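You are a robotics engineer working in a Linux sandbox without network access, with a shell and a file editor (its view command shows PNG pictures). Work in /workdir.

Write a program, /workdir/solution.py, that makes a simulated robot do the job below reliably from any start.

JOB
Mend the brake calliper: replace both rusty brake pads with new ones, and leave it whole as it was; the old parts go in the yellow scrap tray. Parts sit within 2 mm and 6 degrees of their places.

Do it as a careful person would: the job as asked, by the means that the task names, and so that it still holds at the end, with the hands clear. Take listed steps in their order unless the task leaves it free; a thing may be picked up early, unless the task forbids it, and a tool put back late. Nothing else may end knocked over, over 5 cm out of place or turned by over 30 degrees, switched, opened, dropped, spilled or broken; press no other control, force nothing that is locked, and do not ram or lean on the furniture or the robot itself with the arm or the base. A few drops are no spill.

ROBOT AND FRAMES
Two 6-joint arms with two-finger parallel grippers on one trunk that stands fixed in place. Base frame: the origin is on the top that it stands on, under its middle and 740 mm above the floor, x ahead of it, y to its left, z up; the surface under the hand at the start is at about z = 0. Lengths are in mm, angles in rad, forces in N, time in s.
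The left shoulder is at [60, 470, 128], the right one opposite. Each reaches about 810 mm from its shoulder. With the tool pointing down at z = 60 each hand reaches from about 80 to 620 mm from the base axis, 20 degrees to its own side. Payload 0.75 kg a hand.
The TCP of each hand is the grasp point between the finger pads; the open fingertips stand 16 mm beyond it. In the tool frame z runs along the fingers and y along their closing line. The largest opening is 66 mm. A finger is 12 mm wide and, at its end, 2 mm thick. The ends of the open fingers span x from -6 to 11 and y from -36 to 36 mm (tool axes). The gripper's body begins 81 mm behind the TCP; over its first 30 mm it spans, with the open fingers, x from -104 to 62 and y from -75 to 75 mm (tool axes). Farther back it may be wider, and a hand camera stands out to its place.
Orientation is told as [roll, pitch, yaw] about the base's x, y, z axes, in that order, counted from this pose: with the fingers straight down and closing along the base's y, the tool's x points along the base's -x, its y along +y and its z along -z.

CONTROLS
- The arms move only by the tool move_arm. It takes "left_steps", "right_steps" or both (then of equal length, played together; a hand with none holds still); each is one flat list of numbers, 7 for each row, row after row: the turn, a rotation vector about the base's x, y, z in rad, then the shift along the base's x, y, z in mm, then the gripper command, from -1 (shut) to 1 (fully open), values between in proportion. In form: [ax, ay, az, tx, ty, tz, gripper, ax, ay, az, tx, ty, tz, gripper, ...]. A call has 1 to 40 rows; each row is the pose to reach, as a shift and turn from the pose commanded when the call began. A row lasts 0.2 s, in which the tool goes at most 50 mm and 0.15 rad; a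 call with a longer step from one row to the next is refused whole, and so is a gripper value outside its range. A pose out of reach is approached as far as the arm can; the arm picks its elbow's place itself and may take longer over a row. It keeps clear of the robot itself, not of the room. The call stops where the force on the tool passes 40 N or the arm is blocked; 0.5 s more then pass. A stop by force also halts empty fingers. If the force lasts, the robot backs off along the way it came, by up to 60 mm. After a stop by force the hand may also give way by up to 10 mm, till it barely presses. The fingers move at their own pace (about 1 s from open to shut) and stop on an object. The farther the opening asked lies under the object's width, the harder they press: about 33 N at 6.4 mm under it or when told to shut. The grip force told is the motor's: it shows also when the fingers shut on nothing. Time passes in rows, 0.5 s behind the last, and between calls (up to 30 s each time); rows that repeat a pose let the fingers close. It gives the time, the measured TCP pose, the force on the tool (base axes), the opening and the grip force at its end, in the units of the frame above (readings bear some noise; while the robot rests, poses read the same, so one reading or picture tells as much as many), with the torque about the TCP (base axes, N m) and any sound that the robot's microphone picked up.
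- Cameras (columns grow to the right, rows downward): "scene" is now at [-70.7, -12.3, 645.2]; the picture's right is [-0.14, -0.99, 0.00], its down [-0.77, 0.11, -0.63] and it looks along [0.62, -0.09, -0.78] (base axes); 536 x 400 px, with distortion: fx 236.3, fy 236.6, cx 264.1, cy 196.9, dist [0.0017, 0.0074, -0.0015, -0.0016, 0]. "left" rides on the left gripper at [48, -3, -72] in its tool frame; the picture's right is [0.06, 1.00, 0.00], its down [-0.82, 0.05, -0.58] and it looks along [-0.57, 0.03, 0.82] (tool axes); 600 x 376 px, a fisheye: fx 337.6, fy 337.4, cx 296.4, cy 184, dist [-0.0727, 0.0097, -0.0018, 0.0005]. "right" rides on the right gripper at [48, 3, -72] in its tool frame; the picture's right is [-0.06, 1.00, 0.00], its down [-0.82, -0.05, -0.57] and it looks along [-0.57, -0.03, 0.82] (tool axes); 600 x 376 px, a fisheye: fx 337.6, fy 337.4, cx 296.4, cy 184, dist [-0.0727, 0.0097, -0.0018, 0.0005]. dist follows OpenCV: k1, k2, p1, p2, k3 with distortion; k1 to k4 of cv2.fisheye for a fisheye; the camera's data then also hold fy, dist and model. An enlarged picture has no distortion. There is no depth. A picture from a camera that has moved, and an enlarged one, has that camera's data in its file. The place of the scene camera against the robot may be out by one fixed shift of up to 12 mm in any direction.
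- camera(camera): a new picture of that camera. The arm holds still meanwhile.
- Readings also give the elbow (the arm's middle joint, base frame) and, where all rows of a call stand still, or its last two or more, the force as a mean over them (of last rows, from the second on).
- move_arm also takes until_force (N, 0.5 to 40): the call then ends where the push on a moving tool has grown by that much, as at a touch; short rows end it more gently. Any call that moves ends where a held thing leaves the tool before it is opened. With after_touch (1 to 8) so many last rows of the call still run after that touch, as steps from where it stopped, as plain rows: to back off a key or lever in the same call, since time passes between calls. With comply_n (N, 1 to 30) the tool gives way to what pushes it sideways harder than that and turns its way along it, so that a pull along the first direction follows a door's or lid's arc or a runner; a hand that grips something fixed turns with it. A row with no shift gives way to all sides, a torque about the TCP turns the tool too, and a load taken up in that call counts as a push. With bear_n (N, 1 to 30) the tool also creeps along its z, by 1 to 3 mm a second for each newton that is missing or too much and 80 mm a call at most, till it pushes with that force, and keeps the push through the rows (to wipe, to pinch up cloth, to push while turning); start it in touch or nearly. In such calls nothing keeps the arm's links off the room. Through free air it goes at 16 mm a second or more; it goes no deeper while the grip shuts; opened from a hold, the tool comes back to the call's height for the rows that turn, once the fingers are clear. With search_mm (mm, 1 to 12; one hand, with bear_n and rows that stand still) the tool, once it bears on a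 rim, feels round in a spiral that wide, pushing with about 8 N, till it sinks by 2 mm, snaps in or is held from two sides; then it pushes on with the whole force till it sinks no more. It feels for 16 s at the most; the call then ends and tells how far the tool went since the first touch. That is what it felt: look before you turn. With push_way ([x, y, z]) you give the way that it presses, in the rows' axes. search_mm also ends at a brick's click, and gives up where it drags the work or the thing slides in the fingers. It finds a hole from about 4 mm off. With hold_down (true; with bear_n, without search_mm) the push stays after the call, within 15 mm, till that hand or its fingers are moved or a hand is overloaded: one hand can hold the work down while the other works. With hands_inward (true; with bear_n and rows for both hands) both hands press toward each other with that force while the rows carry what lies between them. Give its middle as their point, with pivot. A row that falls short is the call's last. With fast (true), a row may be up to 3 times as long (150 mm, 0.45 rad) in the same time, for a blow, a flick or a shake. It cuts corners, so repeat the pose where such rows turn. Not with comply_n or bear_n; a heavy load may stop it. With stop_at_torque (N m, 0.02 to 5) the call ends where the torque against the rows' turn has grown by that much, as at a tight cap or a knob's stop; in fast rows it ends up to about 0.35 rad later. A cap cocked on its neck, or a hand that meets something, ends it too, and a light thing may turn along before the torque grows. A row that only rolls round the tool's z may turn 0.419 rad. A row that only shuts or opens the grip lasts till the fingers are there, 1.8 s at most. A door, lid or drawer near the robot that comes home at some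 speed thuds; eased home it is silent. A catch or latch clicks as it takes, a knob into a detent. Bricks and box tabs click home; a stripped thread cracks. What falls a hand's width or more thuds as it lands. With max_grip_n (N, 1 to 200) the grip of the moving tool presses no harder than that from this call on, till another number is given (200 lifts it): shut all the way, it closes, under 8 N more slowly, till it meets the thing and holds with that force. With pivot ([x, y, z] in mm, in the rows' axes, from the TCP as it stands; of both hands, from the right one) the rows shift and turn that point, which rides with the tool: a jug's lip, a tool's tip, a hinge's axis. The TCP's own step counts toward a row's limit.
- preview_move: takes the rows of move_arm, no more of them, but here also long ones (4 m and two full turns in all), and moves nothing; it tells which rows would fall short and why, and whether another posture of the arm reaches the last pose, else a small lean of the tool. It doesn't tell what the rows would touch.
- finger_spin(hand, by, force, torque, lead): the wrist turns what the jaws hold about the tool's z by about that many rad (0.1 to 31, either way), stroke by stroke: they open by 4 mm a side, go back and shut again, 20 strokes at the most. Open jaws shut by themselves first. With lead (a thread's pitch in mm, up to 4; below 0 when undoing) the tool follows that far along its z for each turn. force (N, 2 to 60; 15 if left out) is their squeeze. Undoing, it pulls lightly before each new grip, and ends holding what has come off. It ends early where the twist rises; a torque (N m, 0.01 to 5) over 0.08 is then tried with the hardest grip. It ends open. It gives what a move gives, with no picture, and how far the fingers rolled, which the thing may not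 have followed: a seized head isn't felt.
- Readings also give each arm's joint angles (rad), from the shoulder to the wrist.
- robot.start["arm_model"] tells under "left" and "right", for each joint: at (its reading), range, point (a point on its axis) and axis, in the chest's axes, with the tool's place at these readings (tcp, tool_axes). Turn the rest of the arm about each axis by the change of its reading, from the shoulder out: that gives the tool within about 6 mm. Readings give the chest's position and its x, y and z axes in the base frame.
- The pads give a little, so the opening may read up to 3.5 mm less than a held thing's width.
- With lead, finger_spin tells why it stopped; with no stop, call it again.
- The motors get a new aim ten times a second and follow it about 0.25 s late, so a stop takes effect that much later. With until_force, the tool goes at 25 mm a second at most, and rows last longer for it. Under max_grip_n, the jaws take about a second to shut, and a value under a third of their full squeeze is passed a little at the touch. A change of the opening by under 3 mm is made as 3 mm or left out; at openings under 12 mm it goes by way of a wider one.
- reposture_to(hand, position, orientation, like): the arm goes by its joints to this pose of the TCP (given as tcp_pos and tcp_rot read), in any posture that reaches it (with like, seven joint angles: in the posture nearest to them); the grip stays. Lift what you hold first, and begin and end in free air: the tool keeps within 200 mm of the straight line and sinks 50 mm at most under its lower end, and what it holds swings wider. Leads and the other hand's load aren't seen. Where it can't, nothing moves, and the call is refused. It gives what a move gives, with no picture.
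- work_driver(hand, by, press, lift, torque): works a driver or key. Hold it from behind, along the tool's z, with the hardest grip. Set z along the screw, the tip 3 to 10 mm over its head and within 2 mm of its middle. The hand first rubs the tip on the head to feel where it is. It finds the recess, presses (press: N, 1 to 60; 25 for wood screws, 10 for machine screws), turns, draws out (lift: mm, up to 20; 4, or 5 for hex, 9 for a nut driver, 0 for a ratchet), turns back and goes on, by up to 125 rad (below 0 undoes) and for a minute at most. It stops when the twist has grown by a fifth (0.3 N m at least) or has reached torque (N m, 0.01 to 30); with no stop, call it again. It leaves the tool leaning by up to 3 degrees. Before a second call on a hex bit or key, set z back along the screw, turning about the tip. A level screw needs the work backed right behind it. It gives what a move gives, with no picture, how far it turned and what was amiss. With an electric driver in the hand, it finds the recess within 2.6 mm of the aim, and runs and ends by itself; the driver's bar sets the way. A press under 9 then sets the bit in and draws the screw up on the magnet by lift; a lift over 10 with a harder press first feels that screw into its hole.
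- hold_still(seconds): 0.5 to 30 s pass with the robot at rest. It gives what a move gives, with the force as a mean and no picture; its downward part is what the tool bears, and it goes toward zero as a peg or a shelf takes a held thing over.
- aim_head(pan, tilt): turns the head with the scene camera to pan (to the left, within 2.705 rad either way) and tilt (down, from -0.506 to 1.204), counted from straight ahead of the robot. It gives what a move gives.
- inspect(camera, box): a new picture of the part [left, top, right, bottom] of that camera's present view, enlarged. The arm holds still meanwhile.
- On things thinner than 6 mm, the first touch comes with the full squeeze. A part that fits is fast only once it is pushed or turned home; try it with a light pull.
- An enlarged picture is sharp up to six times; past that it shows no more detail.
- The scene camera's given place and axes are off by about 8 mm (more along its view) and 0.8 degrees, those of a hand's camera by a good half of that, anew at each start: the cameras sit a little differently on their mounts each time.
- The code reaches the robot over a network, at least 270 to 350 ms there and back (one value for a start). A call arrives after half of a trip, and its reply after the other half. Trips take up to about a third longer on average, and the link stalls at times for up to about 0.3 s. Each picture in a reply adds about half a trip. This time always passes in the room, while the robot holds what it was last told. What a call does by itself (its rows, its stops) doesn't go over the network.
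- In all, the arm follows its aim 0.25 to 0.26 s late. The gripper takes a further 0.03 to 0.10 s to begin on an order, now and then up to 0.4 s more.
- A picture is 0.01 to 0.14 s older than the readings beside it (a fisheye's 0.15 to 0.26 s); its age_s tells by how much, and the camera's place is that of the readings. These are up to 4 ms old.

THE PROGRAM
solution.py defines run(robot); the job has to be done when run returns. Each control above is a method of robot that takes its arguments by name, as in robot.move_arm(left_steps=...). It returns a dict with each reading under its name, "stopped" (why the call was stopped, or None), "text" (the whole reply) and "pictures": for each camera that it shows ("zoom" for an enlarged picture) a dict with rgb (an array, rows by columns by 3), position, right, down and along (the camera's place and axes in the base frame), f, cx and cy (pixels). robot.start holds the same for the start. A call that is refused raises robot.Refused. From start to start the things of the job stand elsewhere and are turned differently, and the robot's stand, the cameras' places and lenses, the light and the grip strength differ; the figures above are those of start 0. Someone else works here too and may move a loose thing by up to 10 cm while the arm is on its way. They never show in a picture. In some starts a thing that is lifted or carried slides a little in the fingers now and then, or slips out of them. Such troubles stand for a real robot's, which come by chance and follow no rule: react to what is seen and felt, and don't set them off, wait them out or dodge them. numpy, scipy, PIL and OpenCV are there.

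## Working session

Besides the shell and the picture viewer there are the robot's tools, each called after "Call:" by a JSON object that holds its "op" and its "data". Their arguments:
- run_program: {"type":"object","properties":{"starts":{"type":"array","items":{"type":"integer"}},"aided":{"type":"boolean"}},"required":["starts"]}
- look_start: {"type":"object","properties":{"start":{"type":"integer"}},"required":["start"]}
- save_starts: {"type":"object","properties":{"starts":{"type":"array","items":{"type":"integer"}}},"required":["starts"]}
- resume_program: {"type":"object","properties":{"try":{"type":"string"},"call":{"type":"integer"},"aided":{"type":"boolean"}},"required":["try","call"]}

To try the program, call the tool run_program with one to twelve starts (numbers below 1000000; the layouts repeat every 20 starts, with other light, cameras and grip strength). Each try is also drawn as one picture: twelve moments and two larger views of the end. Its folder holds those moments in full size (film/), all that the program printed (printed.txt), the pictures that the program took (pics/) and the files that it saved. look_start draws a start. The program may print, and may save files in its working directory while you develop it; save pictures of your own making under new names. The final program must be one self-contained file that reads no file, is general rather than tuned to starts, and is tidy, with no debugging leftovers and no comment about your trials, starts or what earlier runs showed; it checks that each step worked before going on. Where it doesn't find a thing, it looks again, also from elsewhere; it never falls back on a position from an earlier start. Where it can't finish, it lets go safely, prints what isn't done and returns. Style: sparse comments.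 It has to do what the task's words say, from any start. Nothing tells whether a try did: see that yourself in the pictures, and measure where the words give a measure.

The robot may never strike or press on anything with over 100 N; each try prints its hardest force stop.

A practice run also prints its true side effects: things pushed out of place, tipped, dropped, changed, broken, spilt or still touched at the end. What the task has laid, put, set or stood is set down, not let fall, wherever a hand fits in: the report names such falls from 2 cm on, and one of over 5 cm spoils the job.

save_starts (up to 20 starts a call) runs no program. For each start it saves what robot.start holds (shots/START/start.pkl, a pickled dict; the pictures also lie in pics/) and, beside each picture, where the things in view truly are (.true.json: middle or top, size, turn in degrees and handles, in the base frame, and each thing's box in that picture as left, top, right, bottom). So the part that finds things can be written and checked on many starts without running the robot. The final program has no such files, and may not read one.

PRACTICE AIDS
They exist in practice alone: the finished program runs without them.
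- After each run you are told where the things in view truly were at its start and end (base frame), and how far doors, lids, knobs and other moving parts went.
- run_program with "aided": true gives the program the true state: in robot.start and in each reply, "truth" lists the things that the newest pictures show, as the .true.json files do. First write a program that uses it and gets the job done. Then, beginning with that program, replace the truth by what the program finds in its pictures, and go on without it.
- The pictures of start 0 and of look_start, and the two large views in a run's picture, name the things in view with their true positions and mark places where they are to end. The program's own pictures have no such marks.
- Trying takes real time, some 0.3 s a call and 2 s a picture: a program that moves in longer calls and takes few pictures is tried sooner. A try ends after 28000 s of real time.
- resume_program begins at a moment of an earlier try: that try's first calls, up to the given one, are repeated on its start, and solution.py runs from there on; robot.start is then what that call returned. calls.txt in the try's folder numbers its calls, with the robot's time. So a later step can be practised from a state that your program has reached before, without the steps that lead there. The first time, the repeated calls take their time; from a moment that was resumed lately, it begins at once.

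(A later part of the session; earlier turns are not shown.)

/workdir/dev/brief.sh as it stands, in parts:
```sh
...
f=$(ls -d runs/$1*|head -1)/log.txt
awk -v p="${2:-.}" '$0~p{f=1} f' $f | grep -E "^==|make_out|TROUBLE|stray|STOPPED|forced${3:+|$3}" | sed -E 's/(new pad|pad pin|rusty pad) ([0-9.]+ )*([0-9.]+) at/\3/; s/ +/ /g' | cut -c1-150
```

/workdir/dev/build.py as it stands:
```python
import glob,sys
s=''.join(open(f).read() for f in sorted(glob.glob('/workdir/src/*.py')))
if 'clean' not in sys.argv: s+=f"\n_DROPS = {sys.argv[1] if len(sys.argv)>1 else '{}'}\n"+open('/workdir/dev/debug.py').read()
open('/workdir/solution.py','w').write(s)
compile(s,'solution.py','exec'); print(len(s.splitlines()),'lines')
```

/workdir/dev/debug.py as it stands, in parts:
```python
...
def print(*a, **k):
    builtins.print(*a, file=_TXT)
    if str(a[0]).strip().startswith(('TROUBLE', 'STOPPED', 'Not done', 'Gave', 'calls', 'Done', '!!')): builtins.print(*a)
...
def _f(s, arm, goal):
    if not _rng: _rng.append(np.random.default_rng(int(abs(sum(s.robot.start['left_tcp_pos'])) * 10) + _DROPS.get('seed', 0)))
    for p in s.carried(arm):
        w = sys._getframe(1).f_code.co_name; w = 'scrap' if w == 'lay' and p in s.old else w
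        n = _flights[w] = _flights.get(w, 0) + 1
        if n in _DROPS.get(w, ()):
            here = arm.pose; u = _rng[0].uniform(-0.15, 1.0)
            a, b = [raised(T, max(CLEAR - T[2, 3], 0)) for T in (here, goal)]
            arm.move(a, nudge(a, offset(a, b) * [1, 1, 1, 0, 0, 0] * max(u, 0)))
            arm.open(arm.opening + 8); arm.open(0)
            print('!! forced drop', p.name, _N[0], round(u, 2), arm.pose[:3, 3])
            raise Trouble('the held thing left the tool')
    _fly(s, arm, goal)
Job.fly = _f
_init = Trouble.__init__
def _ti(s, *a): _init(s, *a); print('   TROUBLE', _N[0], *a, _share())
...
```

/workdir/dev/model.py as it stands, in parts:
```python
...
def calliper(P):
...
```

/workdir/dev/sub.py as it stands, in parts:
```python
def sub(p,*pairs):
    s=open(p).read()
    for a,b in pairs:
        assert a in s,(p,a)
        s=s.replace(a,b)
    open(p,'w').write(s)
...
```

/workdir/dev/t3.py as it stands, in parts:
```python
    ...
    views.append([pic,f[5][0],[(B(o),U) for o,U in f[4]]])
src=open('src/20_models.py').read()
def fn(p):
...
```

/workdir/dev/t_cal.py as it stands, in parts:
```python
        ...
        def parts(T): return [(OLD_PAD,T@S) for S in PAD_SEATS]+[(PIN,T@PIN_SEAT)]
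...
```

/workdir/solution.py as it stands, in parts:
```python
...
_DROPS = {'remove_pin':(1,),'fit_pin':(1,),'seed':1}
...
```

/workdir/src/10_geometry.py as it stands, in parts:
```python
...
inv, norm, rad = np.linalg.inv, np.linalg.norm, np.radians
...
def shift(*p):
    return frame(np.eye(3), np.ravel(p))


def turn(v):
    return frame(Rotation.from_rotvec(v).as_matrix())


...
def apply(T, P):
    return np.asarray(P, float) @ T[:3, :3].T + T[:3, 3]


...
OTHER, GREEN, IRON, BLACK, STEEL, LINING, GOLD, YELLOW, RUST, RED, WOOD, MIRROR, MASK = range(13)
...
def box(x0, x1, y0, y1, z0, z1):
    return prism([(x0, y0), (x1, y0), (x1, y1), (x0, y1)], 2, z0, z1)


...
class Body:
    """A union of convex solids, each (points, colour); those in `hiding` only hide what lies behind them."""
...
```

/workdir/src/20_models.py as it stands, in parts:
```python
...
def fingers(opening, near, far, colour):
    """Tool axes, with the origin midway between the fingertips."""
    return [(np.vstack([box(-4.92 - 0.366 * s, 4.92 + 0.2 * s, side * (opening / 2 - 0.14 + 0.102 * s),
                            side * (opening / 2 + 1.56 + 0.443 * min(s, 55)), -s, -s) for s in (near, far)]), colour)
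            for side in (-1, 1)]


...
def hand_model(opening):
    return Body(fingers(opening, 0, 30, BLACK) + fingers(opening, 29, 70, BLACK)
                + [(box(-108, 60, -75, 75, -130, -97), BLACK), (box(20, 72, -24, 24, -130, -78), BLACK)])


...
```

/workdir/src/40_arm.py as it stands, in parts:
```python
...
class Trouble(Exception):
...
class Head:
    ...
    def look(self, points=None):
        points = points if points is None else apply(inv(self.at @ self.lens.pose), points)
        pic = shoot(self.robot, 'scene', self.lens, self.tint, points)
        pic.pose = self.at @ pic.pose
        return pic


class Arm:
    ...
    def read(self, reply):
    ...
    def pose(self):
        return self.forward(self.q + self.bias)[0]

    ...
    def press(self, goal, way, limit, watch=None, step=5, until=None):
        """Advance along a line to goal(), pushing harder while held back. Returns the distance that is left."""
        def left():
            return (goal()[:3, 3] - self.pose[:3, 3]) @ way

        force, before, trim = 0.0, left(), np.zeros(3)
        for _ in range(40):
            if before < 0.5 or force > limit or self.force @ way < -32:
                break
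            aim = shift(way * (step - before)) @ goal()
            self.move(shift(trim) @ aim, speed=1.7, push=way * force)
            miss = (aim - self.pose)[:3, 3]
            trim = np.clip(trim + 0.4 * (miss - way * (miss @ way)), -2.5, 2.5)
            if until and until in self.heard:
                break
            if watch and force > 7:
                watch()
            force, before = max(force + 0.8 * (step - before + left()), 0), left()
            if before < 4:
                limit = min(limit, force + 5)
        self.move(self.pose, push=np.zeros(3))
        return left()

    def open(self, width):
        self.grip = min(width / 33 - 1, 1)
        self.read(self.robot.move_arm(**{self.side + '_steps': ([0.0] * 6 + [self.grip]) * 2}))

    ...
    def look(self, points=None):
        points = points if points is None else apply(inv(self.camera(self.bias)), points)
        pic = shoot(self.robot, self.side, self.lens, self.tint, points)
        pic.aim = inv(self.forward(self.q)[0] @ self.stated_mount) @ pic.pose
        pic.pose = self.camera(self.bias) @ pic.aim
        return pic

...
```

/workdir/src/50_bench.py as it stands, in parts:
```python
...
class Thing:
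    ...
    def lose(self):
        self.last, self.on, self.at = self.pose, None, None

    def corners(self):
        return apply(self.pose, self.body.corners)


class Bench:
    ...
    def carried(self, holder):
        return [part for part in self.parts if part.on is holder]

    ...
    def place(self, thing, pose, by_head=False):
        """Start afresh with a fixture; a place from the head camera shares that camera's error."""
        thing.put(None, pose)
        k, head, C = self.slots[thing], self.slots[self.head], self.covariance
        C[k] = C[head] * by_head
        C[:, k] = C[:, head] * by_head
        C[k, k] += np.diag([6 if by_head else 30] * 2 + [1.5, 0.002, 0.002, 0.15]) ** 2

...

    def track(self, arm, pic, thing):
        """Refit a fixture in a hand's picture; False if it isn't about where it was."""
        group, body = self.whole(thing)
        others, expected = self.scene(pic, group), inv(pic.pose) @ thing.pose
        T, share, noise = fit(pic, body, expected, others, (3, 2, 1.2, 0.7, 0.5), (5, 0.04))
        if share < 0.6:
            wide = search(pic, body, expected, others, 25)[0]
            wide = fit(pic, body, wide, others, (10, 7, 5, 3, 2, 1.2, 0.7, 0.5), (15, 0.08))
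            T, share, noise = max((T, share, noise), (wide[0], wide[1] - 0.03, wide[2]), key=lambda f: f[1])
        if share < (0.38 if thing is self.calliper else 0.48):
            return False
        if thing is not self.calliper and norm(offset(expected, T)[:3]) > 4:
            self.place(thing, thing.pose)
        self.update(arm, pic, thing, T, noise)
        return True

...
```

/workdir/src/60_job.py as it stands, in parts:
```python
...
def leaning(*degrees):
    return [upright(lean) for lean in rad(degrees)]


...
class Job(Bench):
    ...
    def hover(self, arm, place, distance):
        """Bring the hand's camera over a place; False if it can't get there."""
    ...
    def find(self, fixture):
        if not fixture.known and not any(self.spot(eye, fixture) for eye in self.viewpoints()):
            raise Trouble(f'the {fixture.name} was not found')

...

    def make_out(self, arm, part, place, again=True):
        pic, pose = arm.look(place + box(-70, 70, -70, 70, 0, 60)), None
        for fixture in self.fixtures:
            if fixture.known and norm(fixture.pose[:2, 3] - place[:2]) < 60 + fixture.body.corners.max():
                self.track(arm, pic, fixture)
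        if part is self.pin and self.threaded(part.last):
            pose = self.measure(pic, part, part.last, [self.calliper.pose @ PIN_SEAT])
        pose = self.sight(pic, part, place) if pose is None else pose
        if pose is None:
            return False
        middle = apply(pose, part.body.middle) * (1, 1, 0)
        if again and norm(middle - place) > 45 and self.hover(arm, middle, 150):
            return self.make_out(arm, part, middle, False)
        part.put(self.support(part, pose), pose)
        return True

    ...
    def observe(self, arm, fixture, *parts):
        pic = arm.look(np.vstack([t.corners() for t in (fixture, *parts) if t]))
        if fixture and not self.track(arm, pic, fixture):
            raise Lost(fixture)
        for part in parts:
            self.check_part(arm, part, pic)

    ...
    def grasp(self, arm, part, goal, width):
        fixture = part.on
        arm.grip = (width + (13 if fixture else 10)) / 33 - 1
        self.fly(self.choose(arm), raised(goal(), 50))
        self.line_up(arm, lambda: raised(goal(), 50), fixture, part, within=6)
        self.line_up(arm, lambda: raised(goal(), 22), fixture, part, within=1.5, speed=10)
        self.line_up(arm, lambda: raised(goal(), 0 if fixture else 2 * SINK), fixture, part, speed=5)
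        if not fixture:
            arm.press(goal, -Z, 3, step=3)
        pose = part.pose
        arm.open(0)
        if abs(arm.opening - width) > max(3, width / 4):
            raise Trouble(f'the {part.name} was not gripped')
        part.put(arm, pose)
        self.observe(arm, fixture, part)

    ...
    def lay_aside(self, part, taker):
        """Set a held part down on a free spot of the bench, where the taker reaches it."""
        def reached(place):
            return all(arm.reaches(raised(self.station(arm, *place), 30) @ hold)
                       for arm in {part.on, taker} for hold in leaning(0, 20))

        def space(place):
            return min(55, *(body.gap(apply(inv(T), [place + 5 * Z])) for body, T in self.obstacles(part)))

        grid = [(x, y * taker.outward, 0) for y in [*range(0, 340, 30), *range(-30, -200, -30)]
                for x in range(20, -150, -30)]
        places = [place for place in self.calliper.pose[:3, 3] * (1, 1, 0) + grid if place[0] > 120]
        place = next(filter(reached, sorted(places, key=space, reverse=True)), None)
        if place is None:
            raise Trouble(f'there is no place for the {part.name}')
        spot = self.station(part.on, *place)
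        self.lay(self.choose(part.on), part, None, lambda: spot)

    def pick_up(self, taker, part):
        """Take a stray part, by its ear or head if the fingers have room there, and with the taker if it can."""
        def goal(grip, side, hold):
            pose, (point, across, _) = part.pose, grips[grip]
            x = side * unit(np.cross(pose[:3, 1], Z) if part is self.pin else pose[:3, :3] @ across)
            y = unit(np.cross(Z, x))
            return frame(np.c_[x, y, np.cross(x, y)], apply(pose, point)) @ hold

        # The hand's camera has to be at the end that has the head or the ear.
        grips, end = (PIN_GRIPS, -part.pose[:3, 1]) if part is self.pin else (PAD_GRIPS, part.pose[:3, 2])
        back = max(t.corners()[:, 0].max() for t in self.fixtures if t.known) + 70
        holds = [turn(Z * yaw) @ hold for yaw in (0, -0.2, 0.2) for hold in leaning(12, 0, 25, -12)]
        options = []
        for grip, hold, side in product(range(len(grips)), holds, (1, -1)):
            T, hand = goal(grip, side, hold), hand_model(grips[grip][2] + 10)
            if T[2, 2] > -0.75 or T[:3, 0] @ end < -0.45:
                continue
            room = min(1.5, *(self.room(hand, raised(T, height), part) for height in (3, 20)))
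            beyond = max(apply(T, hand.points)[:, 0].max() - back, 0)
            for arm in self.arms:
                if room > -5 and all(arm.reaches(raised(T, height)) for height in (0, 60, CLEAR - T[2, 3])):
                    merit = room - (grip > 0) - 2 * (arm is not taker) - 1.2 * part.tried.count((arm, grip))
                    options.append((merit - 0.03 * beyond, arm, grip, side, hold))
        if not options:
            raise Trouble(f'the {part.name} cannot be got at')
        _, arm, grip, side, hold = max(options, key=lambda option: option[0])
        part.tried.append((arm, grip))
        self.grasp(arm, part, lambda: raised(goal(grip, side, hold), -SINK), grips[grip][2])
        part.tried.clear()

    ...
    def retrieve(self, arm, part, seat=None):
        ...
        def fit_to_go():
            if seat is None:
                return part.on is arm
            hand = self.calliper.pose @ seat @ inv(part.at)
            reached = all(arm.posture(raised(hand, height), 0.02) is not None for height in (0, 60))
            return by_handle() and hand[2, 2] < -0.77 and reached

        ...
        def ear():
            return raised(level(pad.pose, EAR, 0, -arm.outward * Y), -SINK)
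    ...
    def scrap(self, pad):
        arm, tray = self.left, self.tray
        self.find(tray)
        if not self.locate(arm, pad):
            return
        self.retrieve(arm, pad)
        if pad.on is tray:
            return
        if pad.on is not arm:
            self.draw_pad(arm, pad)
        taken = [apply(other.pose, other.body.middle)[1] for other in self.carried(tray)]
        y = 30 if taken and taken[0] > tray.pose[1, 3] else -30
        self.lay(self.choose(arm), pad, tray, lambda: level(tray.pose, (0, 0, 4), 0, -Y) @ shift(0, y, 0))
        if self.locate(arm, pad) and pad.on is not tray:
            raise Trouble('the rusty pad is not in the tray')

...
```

View /tmp/m.png

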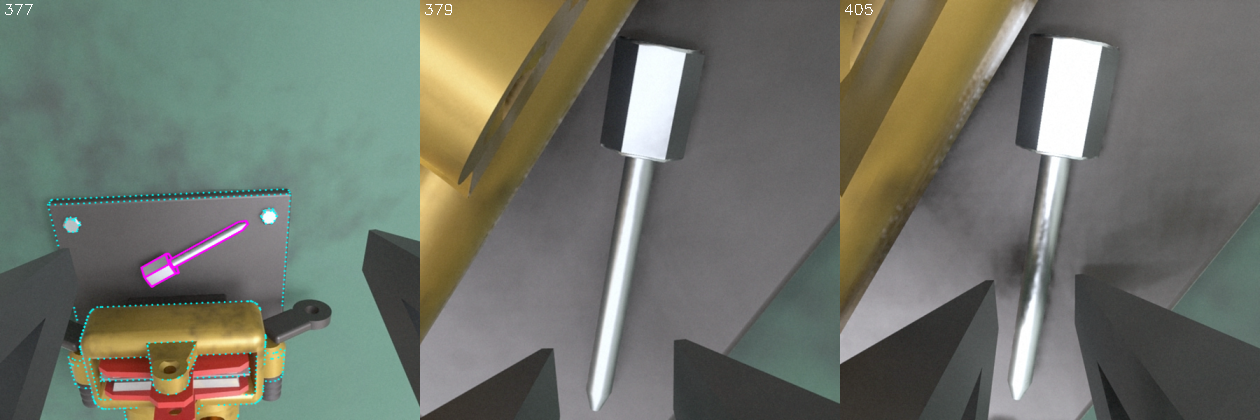

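```bash
cd /workdir && cat > /tmp/e4.py <<'EOF'
import sys; sys.path.insert(0,'dev')
from sub import sub, between
sub('src/40_arm.py',
("            if before < 0.5 or force > limit or self.force @ way < -32:\n",
 "            if before < 0.5 or force > limit or self.force @ way < -32 or self.force[2] > ceiling:\n"),
("force, before, trim = 0.0, left(), np.zeros(3)","force, before, trim, ceiling = 0.0, left(), np.zeros(3), limit + 6"))
sub('src/20_models.py',
("""    return Body(fingers(opening, 0, 30, BLACK) + fingers(opening, 29, 70, BLACK)
                + [(box(-108, 60, -75, 75, -130, -97), BLACK), (box(20, 72, -24, 24, -130, -78), BLACK)])
""","""    \"\"\"The whole hand, with a margin that grows away from the fingertips.\"\"\"
    solids = [points for points, _ in fingers(opening, 0, 30, BLACK) + fingers(opening, 29, 70, BLACK)]
    solids += [box(-108, 60, -75, 75, -130, -97), box(20, 72, -24, 24, -130, -78)]
    return Body([(P - 0.08 * np.sign(P) * P[:, 2:] * (1, 1, 0), BLACK) for P in solids])
"""))
sub('src/60_job.py',
("""        pic, pose = arm.look(place + box(-70, 70, -70, 70, 0, 60)), None
        for fixture in self.fixtures:
            if fixture.known and norm(fixture.pose[:2, 3] - place[:2]) < 60 + fixture.body.corners.max():
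                self.track(arm, pic, fixture)
""","""        pic, pose = self.survey(arm, place), None
"""),
("    def make_out(self","""    def survey(self, arm, place):
        \"\"\"A picture of a place on the bench; the fixtures around it are refitted.\"\"\"
        pic = arm.look(place * (1, 1, 0) + box(-70, 70, -70, 70, 0, 60))
        for fixture in self.fixtures:
            if fixture.known and norm(fixture.pose[:2, 3] - place[:2]) < 60 + fixture.body.corners.max():
                self.track(arm, pic, fixture)
        return pic

    def make_out(self"""),
("""        pic = arm.look(np.vstack([t.corners() for t in (fixture, *parts) if t]))
        if fixture and not""","""        if fixture is None and parts[0].on is None:
            self.survey(arm, parts[0].corners().mean(0))
        pic = arm.look(np.vstack([t.corners() for t in (fixture, *parts) if t]))
        if fixture and not"""),
("            arm.press(goal, -Z, 3, step=3)","            arm.press(goal, -Z, 7, step=3)"),
("""        grid = [(x, y * taker.outward, 0) for y in [*range(0, 340, 30), *range(-30, -200, -30)]
                for x in range(20, -150, -30)]
        places = [place for place in self.calliper.pose[:3, 3] * (1, 1, 0) + grid if place[0] > 120]
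""","""        grid = [(x, y * taker.outward, 0) for y in [*range(0, 340, 20), *range(-20, -200, -20)]
                for x in [*range(20, -150, -20), 40, 60]]
        places = [place for place in self.calliper.pose[:3, 3] * (1, 1, 0) + grid
                  if place[0] > 120 and all(norm((place - arm.points[1])[:2]) > 290 for arm in self.arms)]
"""),
("hand[2, 2] < -0.77","hand[2, 2] < -0.72"),
("leaning(12, 0, 25, -12)]","leaning(12, 0, 25, -12, -25)]"),
("""            if T[2, 2] > -0.75 or T[:3, 0] @ end < -0.45:
                continue
""","""            backwards = T[:3, 0] @ end < -0.45
            if T[2, 2] > -0.75 or backwards and grip == 0:
                continue
"""),
("merit = room - (grip > 0) - 2 *","merit = room - (grip > 0) - 0.5 * backwards - 2 *"),
("        # The hand's camera has to be at the end that has the head or the ear.\n","        # To bring a part to its seat, the hand's camera has to be at the end that has the head or the ear.\n"),
)
EOF
python3 /tmp/e4.py; python3 dev/build.py "{'remove_pin':(1,),'fit_pin':(1,),'seed':1}"; grep -n "press(" src/*.py
```

```text
1487 lines
src/40_arm.py:151:    def press(self, goal, way, limit, watch=None, step=5, until=None):
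src/60_job.py:185:            arm.press(goal, -Z, 7, step=3)
src/60_job.py:195:        if arm.press(lambda: top, Z, 14, step=10) > 5:
src/60_job.py:217:        arm.press(lambda: goal(0 if fixture else -10, hold), -Z, 2, step=4)
src/60_job.py:347:        return self.right.press(lambda: self.pin_goal(out), way, limit, lambda: self.check_part(self.right, self.pin),
src/60_job.py:379:        arm.press(lambda: goal(0), -Z, 3, step=3)
src/60_job.py:423:        arm.press(lambda: behind(-4) @ hold, self.calliper.pose[:3, 1], 32)
src/60_job.py:479:        arm.press(lambda: goal(-10.6, 38.5), -Z, 11)
```

Call:
{"op": "run_program", "data": {"starts": [51,3,46]}}

```text
start 51: the program ran to its end; ended at 657 s after 410 calls; force stops 0; side effects: none; picture: runs/023_start51/film.png
truly, at the start (base frame, mm): new brake pad middle [368.0, -190.0, 31.0], turned 98.0 degrees; new brake pad middle [374.0, -237.0, 31.0], turned -82.0 degrees; pad pin middle [345.0, 23.0, 81.0], turned -90.0 degrees; rusty brake pad middle [345.0, 36.0, 66.0], turned 90.0 degrees; rusty brake pad middle [345.0, 24.0, 66.0], turned -90.0 degrees; yellow scrap tray top [325.0, 250.0, 4.0], turned -90.0 degrees; pin rest middle [275.0, -156.0, 7.0], turned -90.0 degrees; pad stand middle [371.0, -214.0, 10.0], turned -82.0 degrees; leaflet middle [568.0, -98.0, 133.0], turned -89.0 degrees; scrap tray middle [325.0, 250.0, 14.0], turned -90.0 degrees; roller weight middle [297.0, -516.0, 16.0], turned 0.0 degrees; roller weight middle [354.0, -516.0, 16.0], turned -180.0 degrees
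truly, at the end (base frame, mm): new brake pad middle [345.0, 37.0, 66.0], turned 90.0 degrees; new brake pad middle [345.0, 24.0, 66.0], turned -90.0 degrees; pad pin middle [345.0, 23.0, 81.0], turned 0.0 degrees; rusty brake pad middle [327.0, 280.0, 8.0], turned 88.0 degrees; rusty brake pad middle [323.0, 221.0, 8.0], turned -97.0 degrees; yellow scrap tray top [325.0, 250.0, 4.0], turned -90.0 degrees; roller weight middle [297.0, -516.0, 16.0], turned 0.0 degrees; roller weight middle [297.0, -560.0, 16.0], turned 0.0 degrees; roller weight middle [354.0, -516.0, 16.0], turned -180.0 degrees; roller board middle [325.0, -560.0, 4.0], turned -90.0 degrees; roller weight middle [354.0, -560.0, 16.0], turned -180.0 degrees; roller weight middle [297.0, -604.0, 16.0], turned 0.0 degrees; scrap tray middle [325.0, 250.0, 14.0], turned -90.0 degrees; slide guide middle [424.0, -500.0, 9.0], turned 0.0 degrees; roller weight middle [354.0, -604.0, 16.0], turned -180.0 degrees; slide guide middle [424.0, -550.0, 9.0], turned 0.0 degrees
!! forced drop pad pin 65 0.84 [ 272.9 -128.5  143.7]
   TROUBLE 65 the held thing left the tool 
   TROUBLE 242 the pad pin is not where it was 0.04 0.04 0.04 0.29 0.33
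!! forced drop pad pin 333 0.82 [327.3 -50.6 138.1]
   TROUBLE 333 the held thing left the tool 
Done.
calls 410 pictures 132

start 3: the program ran to its end; ended at 555 s after 348 calls; force stops 0; side effects: none; picture: runs/023_start3/film.png
truly, at the start (base frame, mm): new brake pad middle [197.0, -232.0, 31.0], turned 66.0 degrees; new brake pad middle [178.0, -275.0, 31.0], turned -114.0 degrees; pad pin middle [145.0, -77.0, 81.0], turned -90.0 degrees; rusty brake pad middle [145.0, -64.0, 66.0], turned 90.0 degrees; rusty brake pad middle [145.0, -76.0, 66.0], turned -90.0 degrees; yellow scrap tray top [125.0, 150.0, 4.0], turned -90.0 degrees; leaflet middle [371.0, -180.0, 133.0], turned -90.0 degrees; spring bolt middle [175.0, 635.0, 15.0], turned -90.0 degrees; slide guide middle [224.0, -600.0, 9.0], turned 0.0 degrees; pad stand middle [188.0, -253.0, 10.0], turned -114.0 degrees; spring bolt middle [135.0, 635.0, 15.0], turned -90.0 degrees; roller weight middle [154.0, -616.0, 16.0], turned -180.0 degrees; slide guide middle [224.0, -650.0, 9.0], turned 0.0 degrees; bolt block middle [115.0, 635.0, 8.0], turned -90.0 degrees; spring bolt middle [95.0, 635.0, 15.0], turned -90.0 degrees; roller weight middle [97.0, -616.0, 16.0], turned 0.0 degrees
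truly, at the end (base frame, mm): new brake pad middle [145.0, -64.0, 65.0], turned 90.0 degrees; new brake pad middle [145.0, -76.0, 66.0], turned -90.0 degrees; pad pin middle [145.0, -77.0, 81.0], turned 0.0 degrees; rusty brake pad middle [124.0, 122.0, 8.0], turned 106.0 degrees; rusty brake pad middle [123.0, 180.0, 8.0], turned -82.0 degrees; yellow scrap tray top [125.0, 150.0, 4.0], turned -90.0 degrees; pad stand middle [191.0, -253.0, 10.0], turned -120.0 degrees; slide guide middle [224.0, -600.0, 9.0], turned 0.0 degrees; roller weight middle [154.0, -616.0, 16.0], turned -180.0 degrees; spring bolt middle [175.0, 635.0, 15.0], turned -90.0 degrees; spring bolt middle [135.0, 635.0, 15.0], turned -90.0 degrees; slide guide middle [224.0, -650.0, 9.0], turned 0.0 degrees; roller weight middle [97.0, -616.0, 16.0], turned 0.0 degrees; leaflet middle [371.0, -180.0, 133.0], turned -90.0 degrees; pin rest middle [75.0, -256.0, 7.0], turned -90.0 degrees; bolt block middle [115.0, 635.0, 8.0], turned -90.0 degrees
!! forced drop pad pin 50 0.35 [ 119.6 -187.3  142.3]
   TROUBLE 50 the held thing left the tool 
!! forced drop pad pin 260 0.27 [ 117.6 -162.1  136.6]
   TROUBLE 260 the held thing left the tool 
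Done.
calls 348 pictures 112

start 46: the program ran to its end; ended at 625 s after 420 calls; force stops 0; side effects: none; picture: runs/023_start46/film.png
truly, at the start (base frame, mm): new brake pad middle [338.0, -129.0, 31.0], turned 69.0 degrees; new brake pad middle [321.0, -174.0, 31.0], turned -111.0 degrees; pad pin middle [295.0, 23.0, 81.0], turned -90.0 degrees; rusty brake pad middle [295.0, 36.0, 66.0], turned 90.0 degrees; rusty brake pad middle [295.0, 24.0, 66.0], turned -90.0 degrees; yellow scrap tray top [275.0, 250.0, 4.0], turned -90.0 degrees; pad stand middle [330.0, -151.0, 10.0], turned -111.0 degrees; leaflet middle [525.0, -85.0, 133.0], turned -91.0 degrees; scrap tray middle [275.0, 250.0, 14.0], turned -90.0 degrees; pin rest middle [225.0, -156.0, 7.0], turned -90.0 degrees
truly, at the end (base frame, mm): new brake pad middle [295.0, 36.0, 66.0], turned 90.0 degrees; new brake pad middle [296.0, 24.0, 66.0], turned -90.0 degrees; pad pin middle [295.0, 23.0, 81.0], turned 179.0 degrees; rusty brake pad middle [274.0, 276.0, 8.0], turned 87.0 degrees; rusty brake pad middle [275.0, 217.0, 8.0], turned -102.0 degrees; yellow scrap tray top [275.0, 250.0, 4.0], turned -90.0 degrees; roller weight middle [247.0, -516.0, 16.0], turned 0.0 degrees; roller weight middle [304.0, -516.0, 16.0], turned -180.0 degrees; roller weight middle [247.0, -560.0, 16.0], turned 0.0 degrees; roller weight middle [304.0, -560.0, 16.0], turned -180.0 degrees; roller board middle [275.0, -560.0, 4.0], turned -90.0 degrees; slide guide middle [374.0, -500.0, 9.0], turned 0.0 degrees; scrap tray middle [275.0, 250.0, 14.0], turned -90.0 degrees; roller weight middle [247.0, -604.0, 16.0], turned 0.0 degrees; roller weight middle [304.0, -604.0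, 16.0], turned -180.0 degrees; slide guide middle [374.0, -550.0, 9.0], turned 0.0 degrees
!! forced drop pad pin 54 0.42 [ 275.3 -102.8  139.9]
   TROUBLE 54 the held thing left the tool 
!! forced drop pad pin 303 -0.02 [280.7 -74.7 139. ]
   TROUBLE 303 the held thing left the tool 
Done.
calls 420 pictures 120
```

```bash
cd /workdir && cp -r src src_v3 && python3 - <<'EOF'
s=open('dev/debug.py').read()
add='''
_seen = set(); _r2 = []
def _shifter(name, which):
    f = getattr(Job, name)
    def g(s, *a):
        key = (name, id(a[0]) if a and isinstance(a[0], Thing) else a[0].tobytes() if a else 0)
        if _DROPS.get('shift') and key not in _seen:
            _seen.add(key)
            if not _r2: _r2.append(np.random.default_rng(int(abs(sum(s.robot.start['left_tcp_pos'])) * 10)))
            t = getattr(s, which); r, ang, yaw = _r2[0].uniform((15, 0, -0.3), (100, 6.28, 0.3))
            if t.known:
                t.at = shift(r * np.cos(ang), r * np.sin(ang), 0) @ t.at @ turn(Z * yaw)
                print('!! belief shift', which, _N[0], round(r), round(np.degrees(ang)), round(np.degrees(yaw)))
        return f(s, *a)
    setattr(Job, name, g)
for _a in (('remove_pin', 'rest'), ('scrap', 'tray'), ('fit_pad', 'stand'), ('fit_pin', 'rest')): _shifter(*_a)
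'''
s=s.replace("_init = Trouble.__init__",add.lstrip('\n')+"_init = Trouble.__init__")
open('dev/debug.py','w').write(s)
EOF
python3 dev/build.py "{'shift':1}"
```

```text
1502 lines
```

Call:
{"op": "run_program", "data": {"starts": [44,16,11]}}

```text
start 44: the program ran to its end; ended at 678 s after 443 calls; force stops 0; side effects: none; picture: runs/024_start44/film.png
truly, at the start (base frame, mm): new brake pad middle [296.0, -165.0, 31.0], turned 53.0 degrees; new brake pad middle [268.0, -203.0, 31.0], turned -127.0 degrees; pad pin middle [245.0, 23.0, 81.0], turned -90.0 degrees; rusty brake pad middle [245.0, 36.0, 66.0], turned 90.0 degrees; rusty brake pad middle [245.0, 24.0, 66.0], turned -90.0 degrees; yellow scrap tray top [225.0, 250.0, 4.0], turned -90.0 degrees; leaflet middle [501.0, -139.0, 133.0], turned -82.0 degrees; pad stand middle [282.0, -184.0, 10.0], turned -127.0 degrees; scrap tray middle [225.0, 250.0, 14.0], turned -90.0 degrees; pin rest middle [175.0, -156.0, 7.0], turned -90.0 degrees; slide guide middle [323.0, -500.0, 9.0], turned 0.0 degrees
truly, at the end (base frame, mm): new brake pad middle [245.0, 37.0, 66.0], turned 90.0 degrees; new brake pad middle [244.0, 24.0, 66.0], turned -90.0 degrees; pad pin middle [245.0, 23.0, 81.0], turned -41.0 degrees; rusty brake pad middle [239.0, 264.0, 17.0], turned 94.0 degrees; rusty brake pad middle [225.0, 260.0, 8.0], turned -115.0 degrees; yellow scrap tray top [225.0, 251.0, 4.0], turned -90.0 degrees; roller weight middle [254.0, -516.0, 16.0], turned -180.0 degrees; roller weight middle [196.0, -516.0, 16.0], turned 0.0 degrees; slide guide middle [323.0, -500.0, 9.0], turned 0.0 degrees; roller weight middle [254.0, -560.0, 16.0], turned -180.0 degrees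; roller weight middle [196.0, -560.0, 16.0], turned 0.0 degrees; scrap tray middle [225.0, 251.0, 14.0], turned -90.0 degrees; roller board middle [225.0, -560.0, 4.0], turned -90.0 degrees; slide guide middle [323.0, -550.0, 9.0], turned 0.0 degrees; roller weight middle [254.0, -604.0, 16.0], turned -180.0 degrees; roller weight middle [196.0, -604.0, 16.0], turned 0.0 degrees
!! belief shift rest 12 46 5 -12
   TROUBLE 53 the pin rest is not where it was 0.00 0.15
!! belief shift tray 78 68 84 -13
!! belief shift tray 120 88 161 -6
   TROUBLE 147 the scrap tray is not where it was 0.02 0.02
   TROUBLE 156 the left hand met something 
   TROUBLE 174 the rusty pad is not in the tray 0.44 0.42 0.62 0.52 0.37 0.22 0.65 0.10 0.11 0.08 0.19 0.05
!! belief shift stand 230 24 103 -15
!! belief shift stand 294 63 219 8
   TROUBLE 297 the pad stand is not where it was 0.03 0.13
!! belief shift rest 359 94 9 -4
   TROUBLE 362 the pin rest is not where it was 0.00 0.01
   TROUBLE 369 the pin rest is not where it was 0.29 0.29
Done.
calls 443 pictures 139

start 16: the program ran to its end; ended at 506 s after 347 calls; force stops 0; side effects: none; picture: runs/024_start16/film.png
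truly, at the start (base frame, mm): new brake pad middle [169.0, -279.0, 31.0], turned 122.0 degrees; new brake pad middle [194.0, -319.0, 31.0], turned -58.0 degrees; pad pin middle [145.0, -77.0, 81.0], turned -90.0 degrees; rusty brake pad middle [145.0, -64.0, 66.0], turned 90.0 degrees; rusty brake pad middle [145.0, -76.0, 66.0], turned -90.0 degrees; yellow scrap tray top [125.0, 150.0, 4.0], turned -90.0 degrees; pad stand middle [181.0, -299.0, 10.0], turned -58.0 degrees; spring bolt middle [175.0, 635.0, 15.0], turned -90.0 degrees; slide guide middle [224.0, -600.0, 9.0], turned 0.0 degrees; spring bolt middle [135.0, 635.0, 15.0], turned -90.0 degrees; roller weight middle [154.0, -616.0, 16.0], turned -180.0 degrees; pin rest middle [75.0, -256.0, 7.0], turned -90.0 degrees; bolt block middle [115.0, 635.0, 8.0], turned -90.0 degrees; spring bolt middle [95.0, 635.0, 15.0], turned -90.0 degrees; slide guide middle [224.0, -650.0, 9.0], turned 0.0 degrees; roller weight middle [97.0, -616.0, 16.0], turned 0.0 degrees
truly, at the end (base frame, mm): new brake pad middle [145.0, -64.0, 66.0], turned 90.0 degrees; new brake pad middle [145.0, -76.0, 66.0], turned -90.0 degrees; pad pin middle [145.0, -78.0, 81.0], turned -22.0 degrees; rusty brake pad middle [124.0, 123.0, 8.0], turned 95.0 degrees; rusty brake pad middle [125.0, 179.0, 8.0], turned -90.0 degrees; yellow scrap tray top [125.0, 150.0, 4.0], turned -90.0 degrees; pad stand middle [182.0, -300.0, 10.0], turned -58.0 degrees; slide guide middle [224.0, -600.0, 9.0], turned 0.0 degrees; roller weight middle [154.0, -616.0, 16.0], turned -180.0 degrees; spring bolt middle [175.0, 635.0, 15.0], turned -90.0 degrees; spring bolt middle [135.0, 635.0, 15.0], turned -90.0 degrees; pin rest middle [75.0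, -256.0, 7.0], turned -90.0 degrees; roller weight middle [97.0, -616.0, 16.0], turned 0.0 degrees; slide guide middle [224.0, -650.0, 9.0], turned 0.0 degrees; bolt block middle [115.0, 635.0, 8.0], turned -90.0 degrees; spring bolt middle [95.0, 635.0, 15.0], turned -90.0 degrees
!! belief shift rest 12 40 128 -15
!! belief shift tray 66 53 38 2
   TROUBLE 97 the scrap tray is not where it was 0.01 0.40
!! belief shift tray 115 70 234 17
   TROUBLE 142 the scrap tray is not where it was 0.03 0.02
!! belief shift stand 166 72 343 -4
   TROUBLE 169 the pad stand is not where it was 0.03 0.10
!! belief shift stand 220 38 308 3
!! belief shift rest 266 88 335 -16
   TROUBLE 269 the pin rest is not where it was 0.01 0.02
Done.
calls 347 pictures 112

start 11: the program ran to its end; ended at 540 s after 349 calls; force stops 0; side effects: none; picture: runs/024_start11/film.png
truly, at the start (base frame, mm): new brake pad middle [367.0, -190.0, 31.0], turned 98.0 degrees; new brake pad middle [374.0, -238.0, 31.0], turned -82.0 degrees; pad pin middle [345.0, 23.0, 81.0], turned -90.0 degrees; rusty brake pad middle [345.0, 36.0, 66.0], turned 90.0 degrees; rusty brake pad middle [345.0, 24.0, 66.0], turned -90.0 degrees; yellow scrap tray top [325.0, 250.0, 4.0], turned -90.0 degrees; scrap tray middle [325.0, 250.0, 14.0], turned -90.0 degrees; pin rest middle [275.0, -156.0, 7.0], turned -90.0 degrees; pad stand middle [371.0, -214.0, 10.0], turned -82.0 degrees; leaflet middle [568.0, -98.0, 133.0], turned -89.0 degrees
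truly, at the end (base frame, mm): new brake pad middle [346.0, 36.0, 66.0], turned 90.0 degrees; new brake pad middle [345.0, 24.0, 66.0], turned -90.0 degrees; pad pin middle [345.0, 23.0, 81.0], turned -95.0 degrees; rusty brake pad middle [327.0, 292.0, 8.0], turned -151.0 degrees; rusty brake pad middle [326.0, 217.0, 8.0], turned -113.0 degrees; yellow scrap tray top [325.0, 250.0, 4.0], turned -90.0 degrees; roller weight middle [296.0, -516.0, 16.0], turned 0.0 degrees; roller weight middle [296.0, -560.0, 16.0], turned 0.0 degrees; roller weight middle [354.0, -516.0, 16.0], turned -180.0 degrees; roller board middle [325.0, -560.0, 4.0], turned -90.0 degrees; roller weight middle [354.0, -560.0, 16.0], turned -180.0 degrees; roller weight middle [296.0, -604.0, 16.0], turned 0.0 degrees; scrap tray middle [325.0, 250.0, 14.0], turned -90.0 degrees; slide guide middle [423.0, -500.0, 9.0], turned 0.0 degrees; roller weight middle [354.0, -604.0, 16.0], turned -180.0 degrees; slide guide middle [423.0, -550.0, 9.0], turned 0.0 degrees
!! belief shift rest 12 18 335 -14
!! belief shift tray 74 31 49 -6
!! belief shift tray 119 93 183 10
   TROUBLE 146 the scrap tray is not where it was 0.07 0.05
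!! belief shift stand 163 25 84 -5
   TROUBLE 167 the pad stand is not where it was 0.00 0.10
!! belief shift stand 228 95 110 -12
   TROUBLE 231 the pad stand is not where it was 0.01 0.02
!! belief shift rest 273 98 148 5
   TROUBLE 276 the pin rest is not where it was 0.00 0.00
Done.
calls 349 pictures 115
```

```bash
cd /workdir && awk '$1>=98 && $1<=232' runs/024_start44/log.txt | grep -v push | sed -E 's/(new pad|pad pin|rusty pad) ([0-9.]+ )*([0-9.]+) at/\3/; s/ +/ /g' | cut -c1-130 | head -64; grep -E "scrap tray (True|False)" runs/024_start11/log.txt | cut -c1-90
```

```text
 105 l calliper True 0.58 0.57 tip [ 1.2 7.2 133.4] F [ 1.1 -3. -0.9] w 19.6
 105 0.85 [ 1.6 9.7 96.3] [ 0.1 1.8 -179.9] in hand [ -0.2 -8.8 -36.2] [-11.1 -0.2 -0.1]
 107 l scrap tray True 0.24 0.95 tip [ -7.6 -36.7 114.8] F [ 1.2 -0.9 2.8] w 19.6
 107 0.89 [ -4. -20.1 80.9] [ 29.7 -4.2 -12.2] in hand [ -0.6 -9.3 -36.7] [-10.9 -0.2 -0.1]
 109 l scrap tray True 1.00 tip [ -2.3 -22.5 107.4] F [ 5. 2. -0.1] w 19.6
 109 0.88 [-3.1 -6.3 73.8] [28.9 0. 0.2] in hand [ -0.6 -9.1 -36.1] [-10.9 -0.2 -0.1]
 111 l scrap tray True 0.89 tip [ 3.2 -19.8 51.8] F [1.8 1.3 2.5] w 19.6
 111 0.09 [ 2.2 -3.4 18.2] [29.2 -0.1 -0.5] in hand [ -1. -9.2 -36.2] [-11. -0.2 -0.1]
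 120 l scrap tray True 0.50 0.62 tip [ -2.1 -77.1 156.3] F [-2.5 3.9 -3.3] w 65.7
 120 make_out left rusty pad [222.8 304.5 0. ] True [222.9 293.1 5.5] [ 0.4 88.3 156.5] scrap tray [0.74, 0.74]
 122 l calliper True 0.65 tip [ 2.6 -5.7 121.9] F [ 0.6 -0.8 2.1] w 32.6
 122 0.77 [ -0.1 -10.8 40.3] [-1.6 0. 0.1]
 129 l calliper True 0.62 tip [ 0. -6.7 98.9] F [ 1.3 -2.7 -2.9] w 32.6
 129 0.80 [ -0.1 -10.8 40.2] [-1.5 0.1 0. ]
 134 l calliper True 0.58 0.59 tip [-0.4 -7.2 76.9] F [-4.7 8.3 -1.4] w 32.6
 134 0.78 [ -0.1 -10.7 40.3] [-1.3 0.1 0. ]
 136 l calliper True 0.58 0.59 tip [-0.4 -7.1 76.8] F [-3.9 6.8 -0.1] w 19.6
 136 0.81 [ -0.1 -10.7 40.2] [-1.3 0. 0.1] in hand [ -0.4 -2.6 -36.8] [ 0.1 13.2 179.5]
 144 l calliper True 0.63 tip [ 0.1 -9.3 133.7] F [ 2.1 -2.4 -0.4] w 19.6
 144 0.72 [ 0.8 -12.3 96.9] [-0.8 -0.1 0. ] in hand [ -0.6 -3.7 -36.7] [ -0. 15.1 179.3]
 147 l scrap tray False 0.02 0.02 tip [ 1.1 15.1 109.1] F [ 2.3 -0.7 2.3] w 19.6
 152 spot scrap tray True [223.1 240.5 0. ] [ 0. 0. -0.2] [0.74, 0.11, 0.74, 0.11]
 154 l scrap tray True 0.49 0.69 tip [ -5.4 41.1 117.6] F [-0.5 -0.8 2.5] w 19.6
 154 0.86 [-4.4 47.9 80.7] [14.4 -1. -0.3] in hand [ -0.2 -3.8 -37.4] [ -0.3 15.1 179.3]
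 161 l scrap tray True 0.67 tip [ 0.5 49.5 110.9] F [ 0.1 -0.8 2.2] w 19.6
 161 0.89 [ 1.3 60.3 75.7] [20.6 -0.2 0.4] in hand [ -0.8 -6.1 -36.4] [ -0.5 -20.2 -178.6]
 165 l scrap tray True 0.49 0.54 tip [ 0.7 40.4 55.5] F [ 2.2 -6.5 13.3] w 19.6
 165 0.72 [ 1.5 55.6 23.1] [27.8 -0.9 0.2] in hand [ -0.2 -10.8 -34.1] [ 0.1 -31.4 -176.7]
 169 l scrap tray True 0.56 0.44 tip [ 1.9 34.5 48.2] F [ 3.3 -10.4 8.6] w 19.6
 169 0.74 [ 1.5 57. 21.3] [40.5 1. 0.7] in hand [ -0.8 -17.1 -30.5] [ -1.1 -46.2 -173.9]
 174 l scrap tray True 0.40 0.56 tip [ -6.3 96.1 151. ] F [ 3.1 -4.1 2. ] w 65.7
 174 make_out left rusty pad [230. 279.1 0. ] True [229.9 275.4 23.8] [ -2.3 89.6 155.6] None [0.73, 0.73]
 178 l scrap tray True 0.40 0.55 tip [-20.1 83.7 86.4] F [-0.7 -1.3 4. ] w 29.6
 179 0.88 [237.8 280.8 25.2] [ -4.5 88.6 155.9]
 181 l scrap tray True 0.50 0.53 tip [-15.1 87.6 60.6] F [-0.2 -1.6 2.9] w 29.6
 182 0.74 [235.9 283.6 23.6] [ -4.4 88.2 156.4]
 184 l scrap tray True 0.53 0.57 tip [-11.7 89.2 60.5] F [ 4.7 -3. 0.1] w 29.6
 185 0.72 [232.9 284.4 22.5] [ 3.5 -87.8 -156.7]
 191 l scrap tray True 0.49 0.51 tip [-13.7 90.1 46.4] F [-1.2 0. -3.2] w 29.6
 192 0.72 [232.2 286.3 22.1] [ 3.3 -86.2 -157.5]
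 197 l scrap tray True 0.52 0.51 tip [-14.1 91.2 47.5] F [-3.1 2.7 -0.9] w 29.6
 198 0.73 [231.4 286.4 22. ] [ 3.4 -86.1 -157.4]
 204 0.62 [-11.8 54.8 18.8] [ 1. -88.6 -156.5] in hand [ 0.1 30.4 -31. ] [46.5 -0.9 -0.9]
 212 0.14 [-12.3 55.9 76.6] [ 0. -88.4 -155.9] in hand [ 0.8 30.3 -31.6] [46.4 -1. -0.8]
 214 l scrap tray True 0.66 tip [-1.7 48.7 83.1] F [ 0.7 -1.6 2.6] w 19.5
 214 0.13 [-3.6 7. 70. ] [ 5.1 110. 140.6] in hand [ 0. 29.6 -32.2] [46.2 -0.9 -0.7]
 216 l scrap tray True 0.11 0.54 tip [-11.1 54.3 27.2] F [ 0.5 -0.4 6.6] w 19.5
 216 0.25 [-10.4 11.9 13.2] [ 0.4 -111.3 -140.9] in hand [ 0.1 30.8 -32.4] [48.4 -0.2 -1.3]
 219 l scrap tray True 0.52 0.64 tip [ 3.5 46.7 35.4] F [ 0.1 1.6 -6.2] w 19.5
 219 0.17 [ 6.1 -0.9 17. ] [-71.3 -1.3 0.7] in hand [ -1.1 34. -38.2] [ 0.8 -66.7 164.7]
 221 l scrap tray True 0.59 0.59 tip [ 3.1 52.1 47.3] F [ 5.3 -3.3 -2.8] w 19.5
 221 0.27 [ 2.1 5.1 29.2] [-71.4 0.5 -1.4] in hand [ 1.4 33.5 -37.6] [ -1.2 -66.7 164.7]
 230 l scrap tray True 0.51 0.24 tip [ 2.5 69.3 160.1] F [-2.7 4.7 -2.6] w 66.0
 230 make_out left rusty pad [244.8 261.1 0. ] True [251.5 234.8 17.3] [ 2.6 114.2 132.3] scrap tray [0.57, 0.57]
 6 spot scrap tray True [324.3 247.8   0. ] [0.  0.  0.3] [0.95, 0.12, 0.95, 0.1]
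 106 l scrap tray True 0.18 0.77 tip [ 14.   26.  115.9] F [ 0.2 -0.1  2.1] w 19.6
 108 l scrap tray True 0.77 tip [  1.6  22.3 110.3] F [ 6.2 -0.8 -1.4] w 19.6
 110 l scrap tray True 0.97 tip [ 0.1 21.8 54.7] F [1.3 0.3 2.9] w 19.6
 119 l scrap tray True 0.59 0.75 tip [ -0.   62.5 150.5] F [-4.8  3.6 -2.8] w 65.7
 146 l scrap tray False 0.07 0.05 tip [ -0.5 -15.7 108.2] F [-0.4 -0.9  1.5] w 19.6
 151 spot scrap tray True [330.  244.6   0. ] [0.  0.  0.3] [0.85, 0.13, 0.85, 0.12]
 153 l scrap tray True 1.00 tip [ -3.  -19.2 111. ] F [ 0.9 -1.8  1.4] w 19.6
 155 l scrap tray True 0.79 tip [ -1.1 -11.8  54.8] F [ 0.  -1.1  2.2] w 19.6
 163 l scrap tray True 0.96 tip [  4.3  36.6 152.3] F [ 4.5 -3.8  1.6] w 65.7
```

```bash
cd /workdir && python3 dev/show.py 024_start44 3 0.7 107,109,111,120,154,165
```

```text
(no output)
```

View /tmp/m.png

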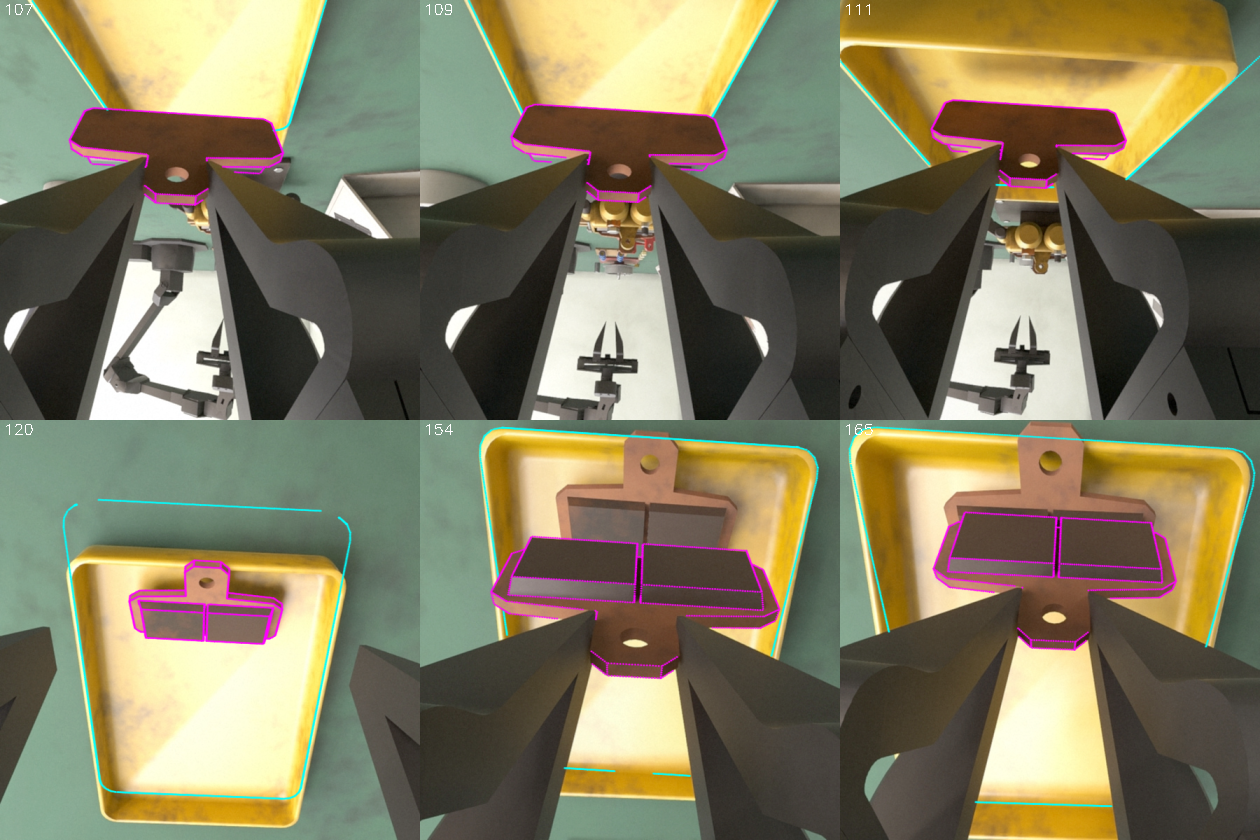

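```bash
cd /workdir && cat > /tmp/e5.py <<'EOF'
import sys; sys.path.insert(0,'dev')
from sub import sub, between
sub('src/50_bench.py',
("def track(self, arm, pic, thing):","def track(self, arm, pic, thing, least=0.48):"),
("(0.38 if thing is self.calliper else 0.48)","(0.38 if thing is self.calliper else least)"))
sub('src/60_job.py',
("""        taken = [apply(other.pose, other.body.middle)[1] for other in self.carried(tray)]
        y = 30 if taken and taken[0] > tray.pose[1, 3] else -30
""","""        # From close by the tray's ends are out of view.
        if self.hover(arm, tray.pose[:3, 3], 150) and not self.track(arm, arm.look(), tray, 0.72):
            tray.lose()
            self.find(tray)
        y = 30 if pad is self.old[0] else -30
"""))
sub('dev/debug.py',("w = 'scrap' if w == 'lay' and p in s.old else w","w = 'scrap' if w in ('lay', 'hover') and p in s.old else w"))
EOF
python3 /tmp/e5.py; python3 dev/build.py "{'shift':1,'fit_pad':(1,3),'scrap':(1,),'seed':3}"
```

```text
1505 lines
```

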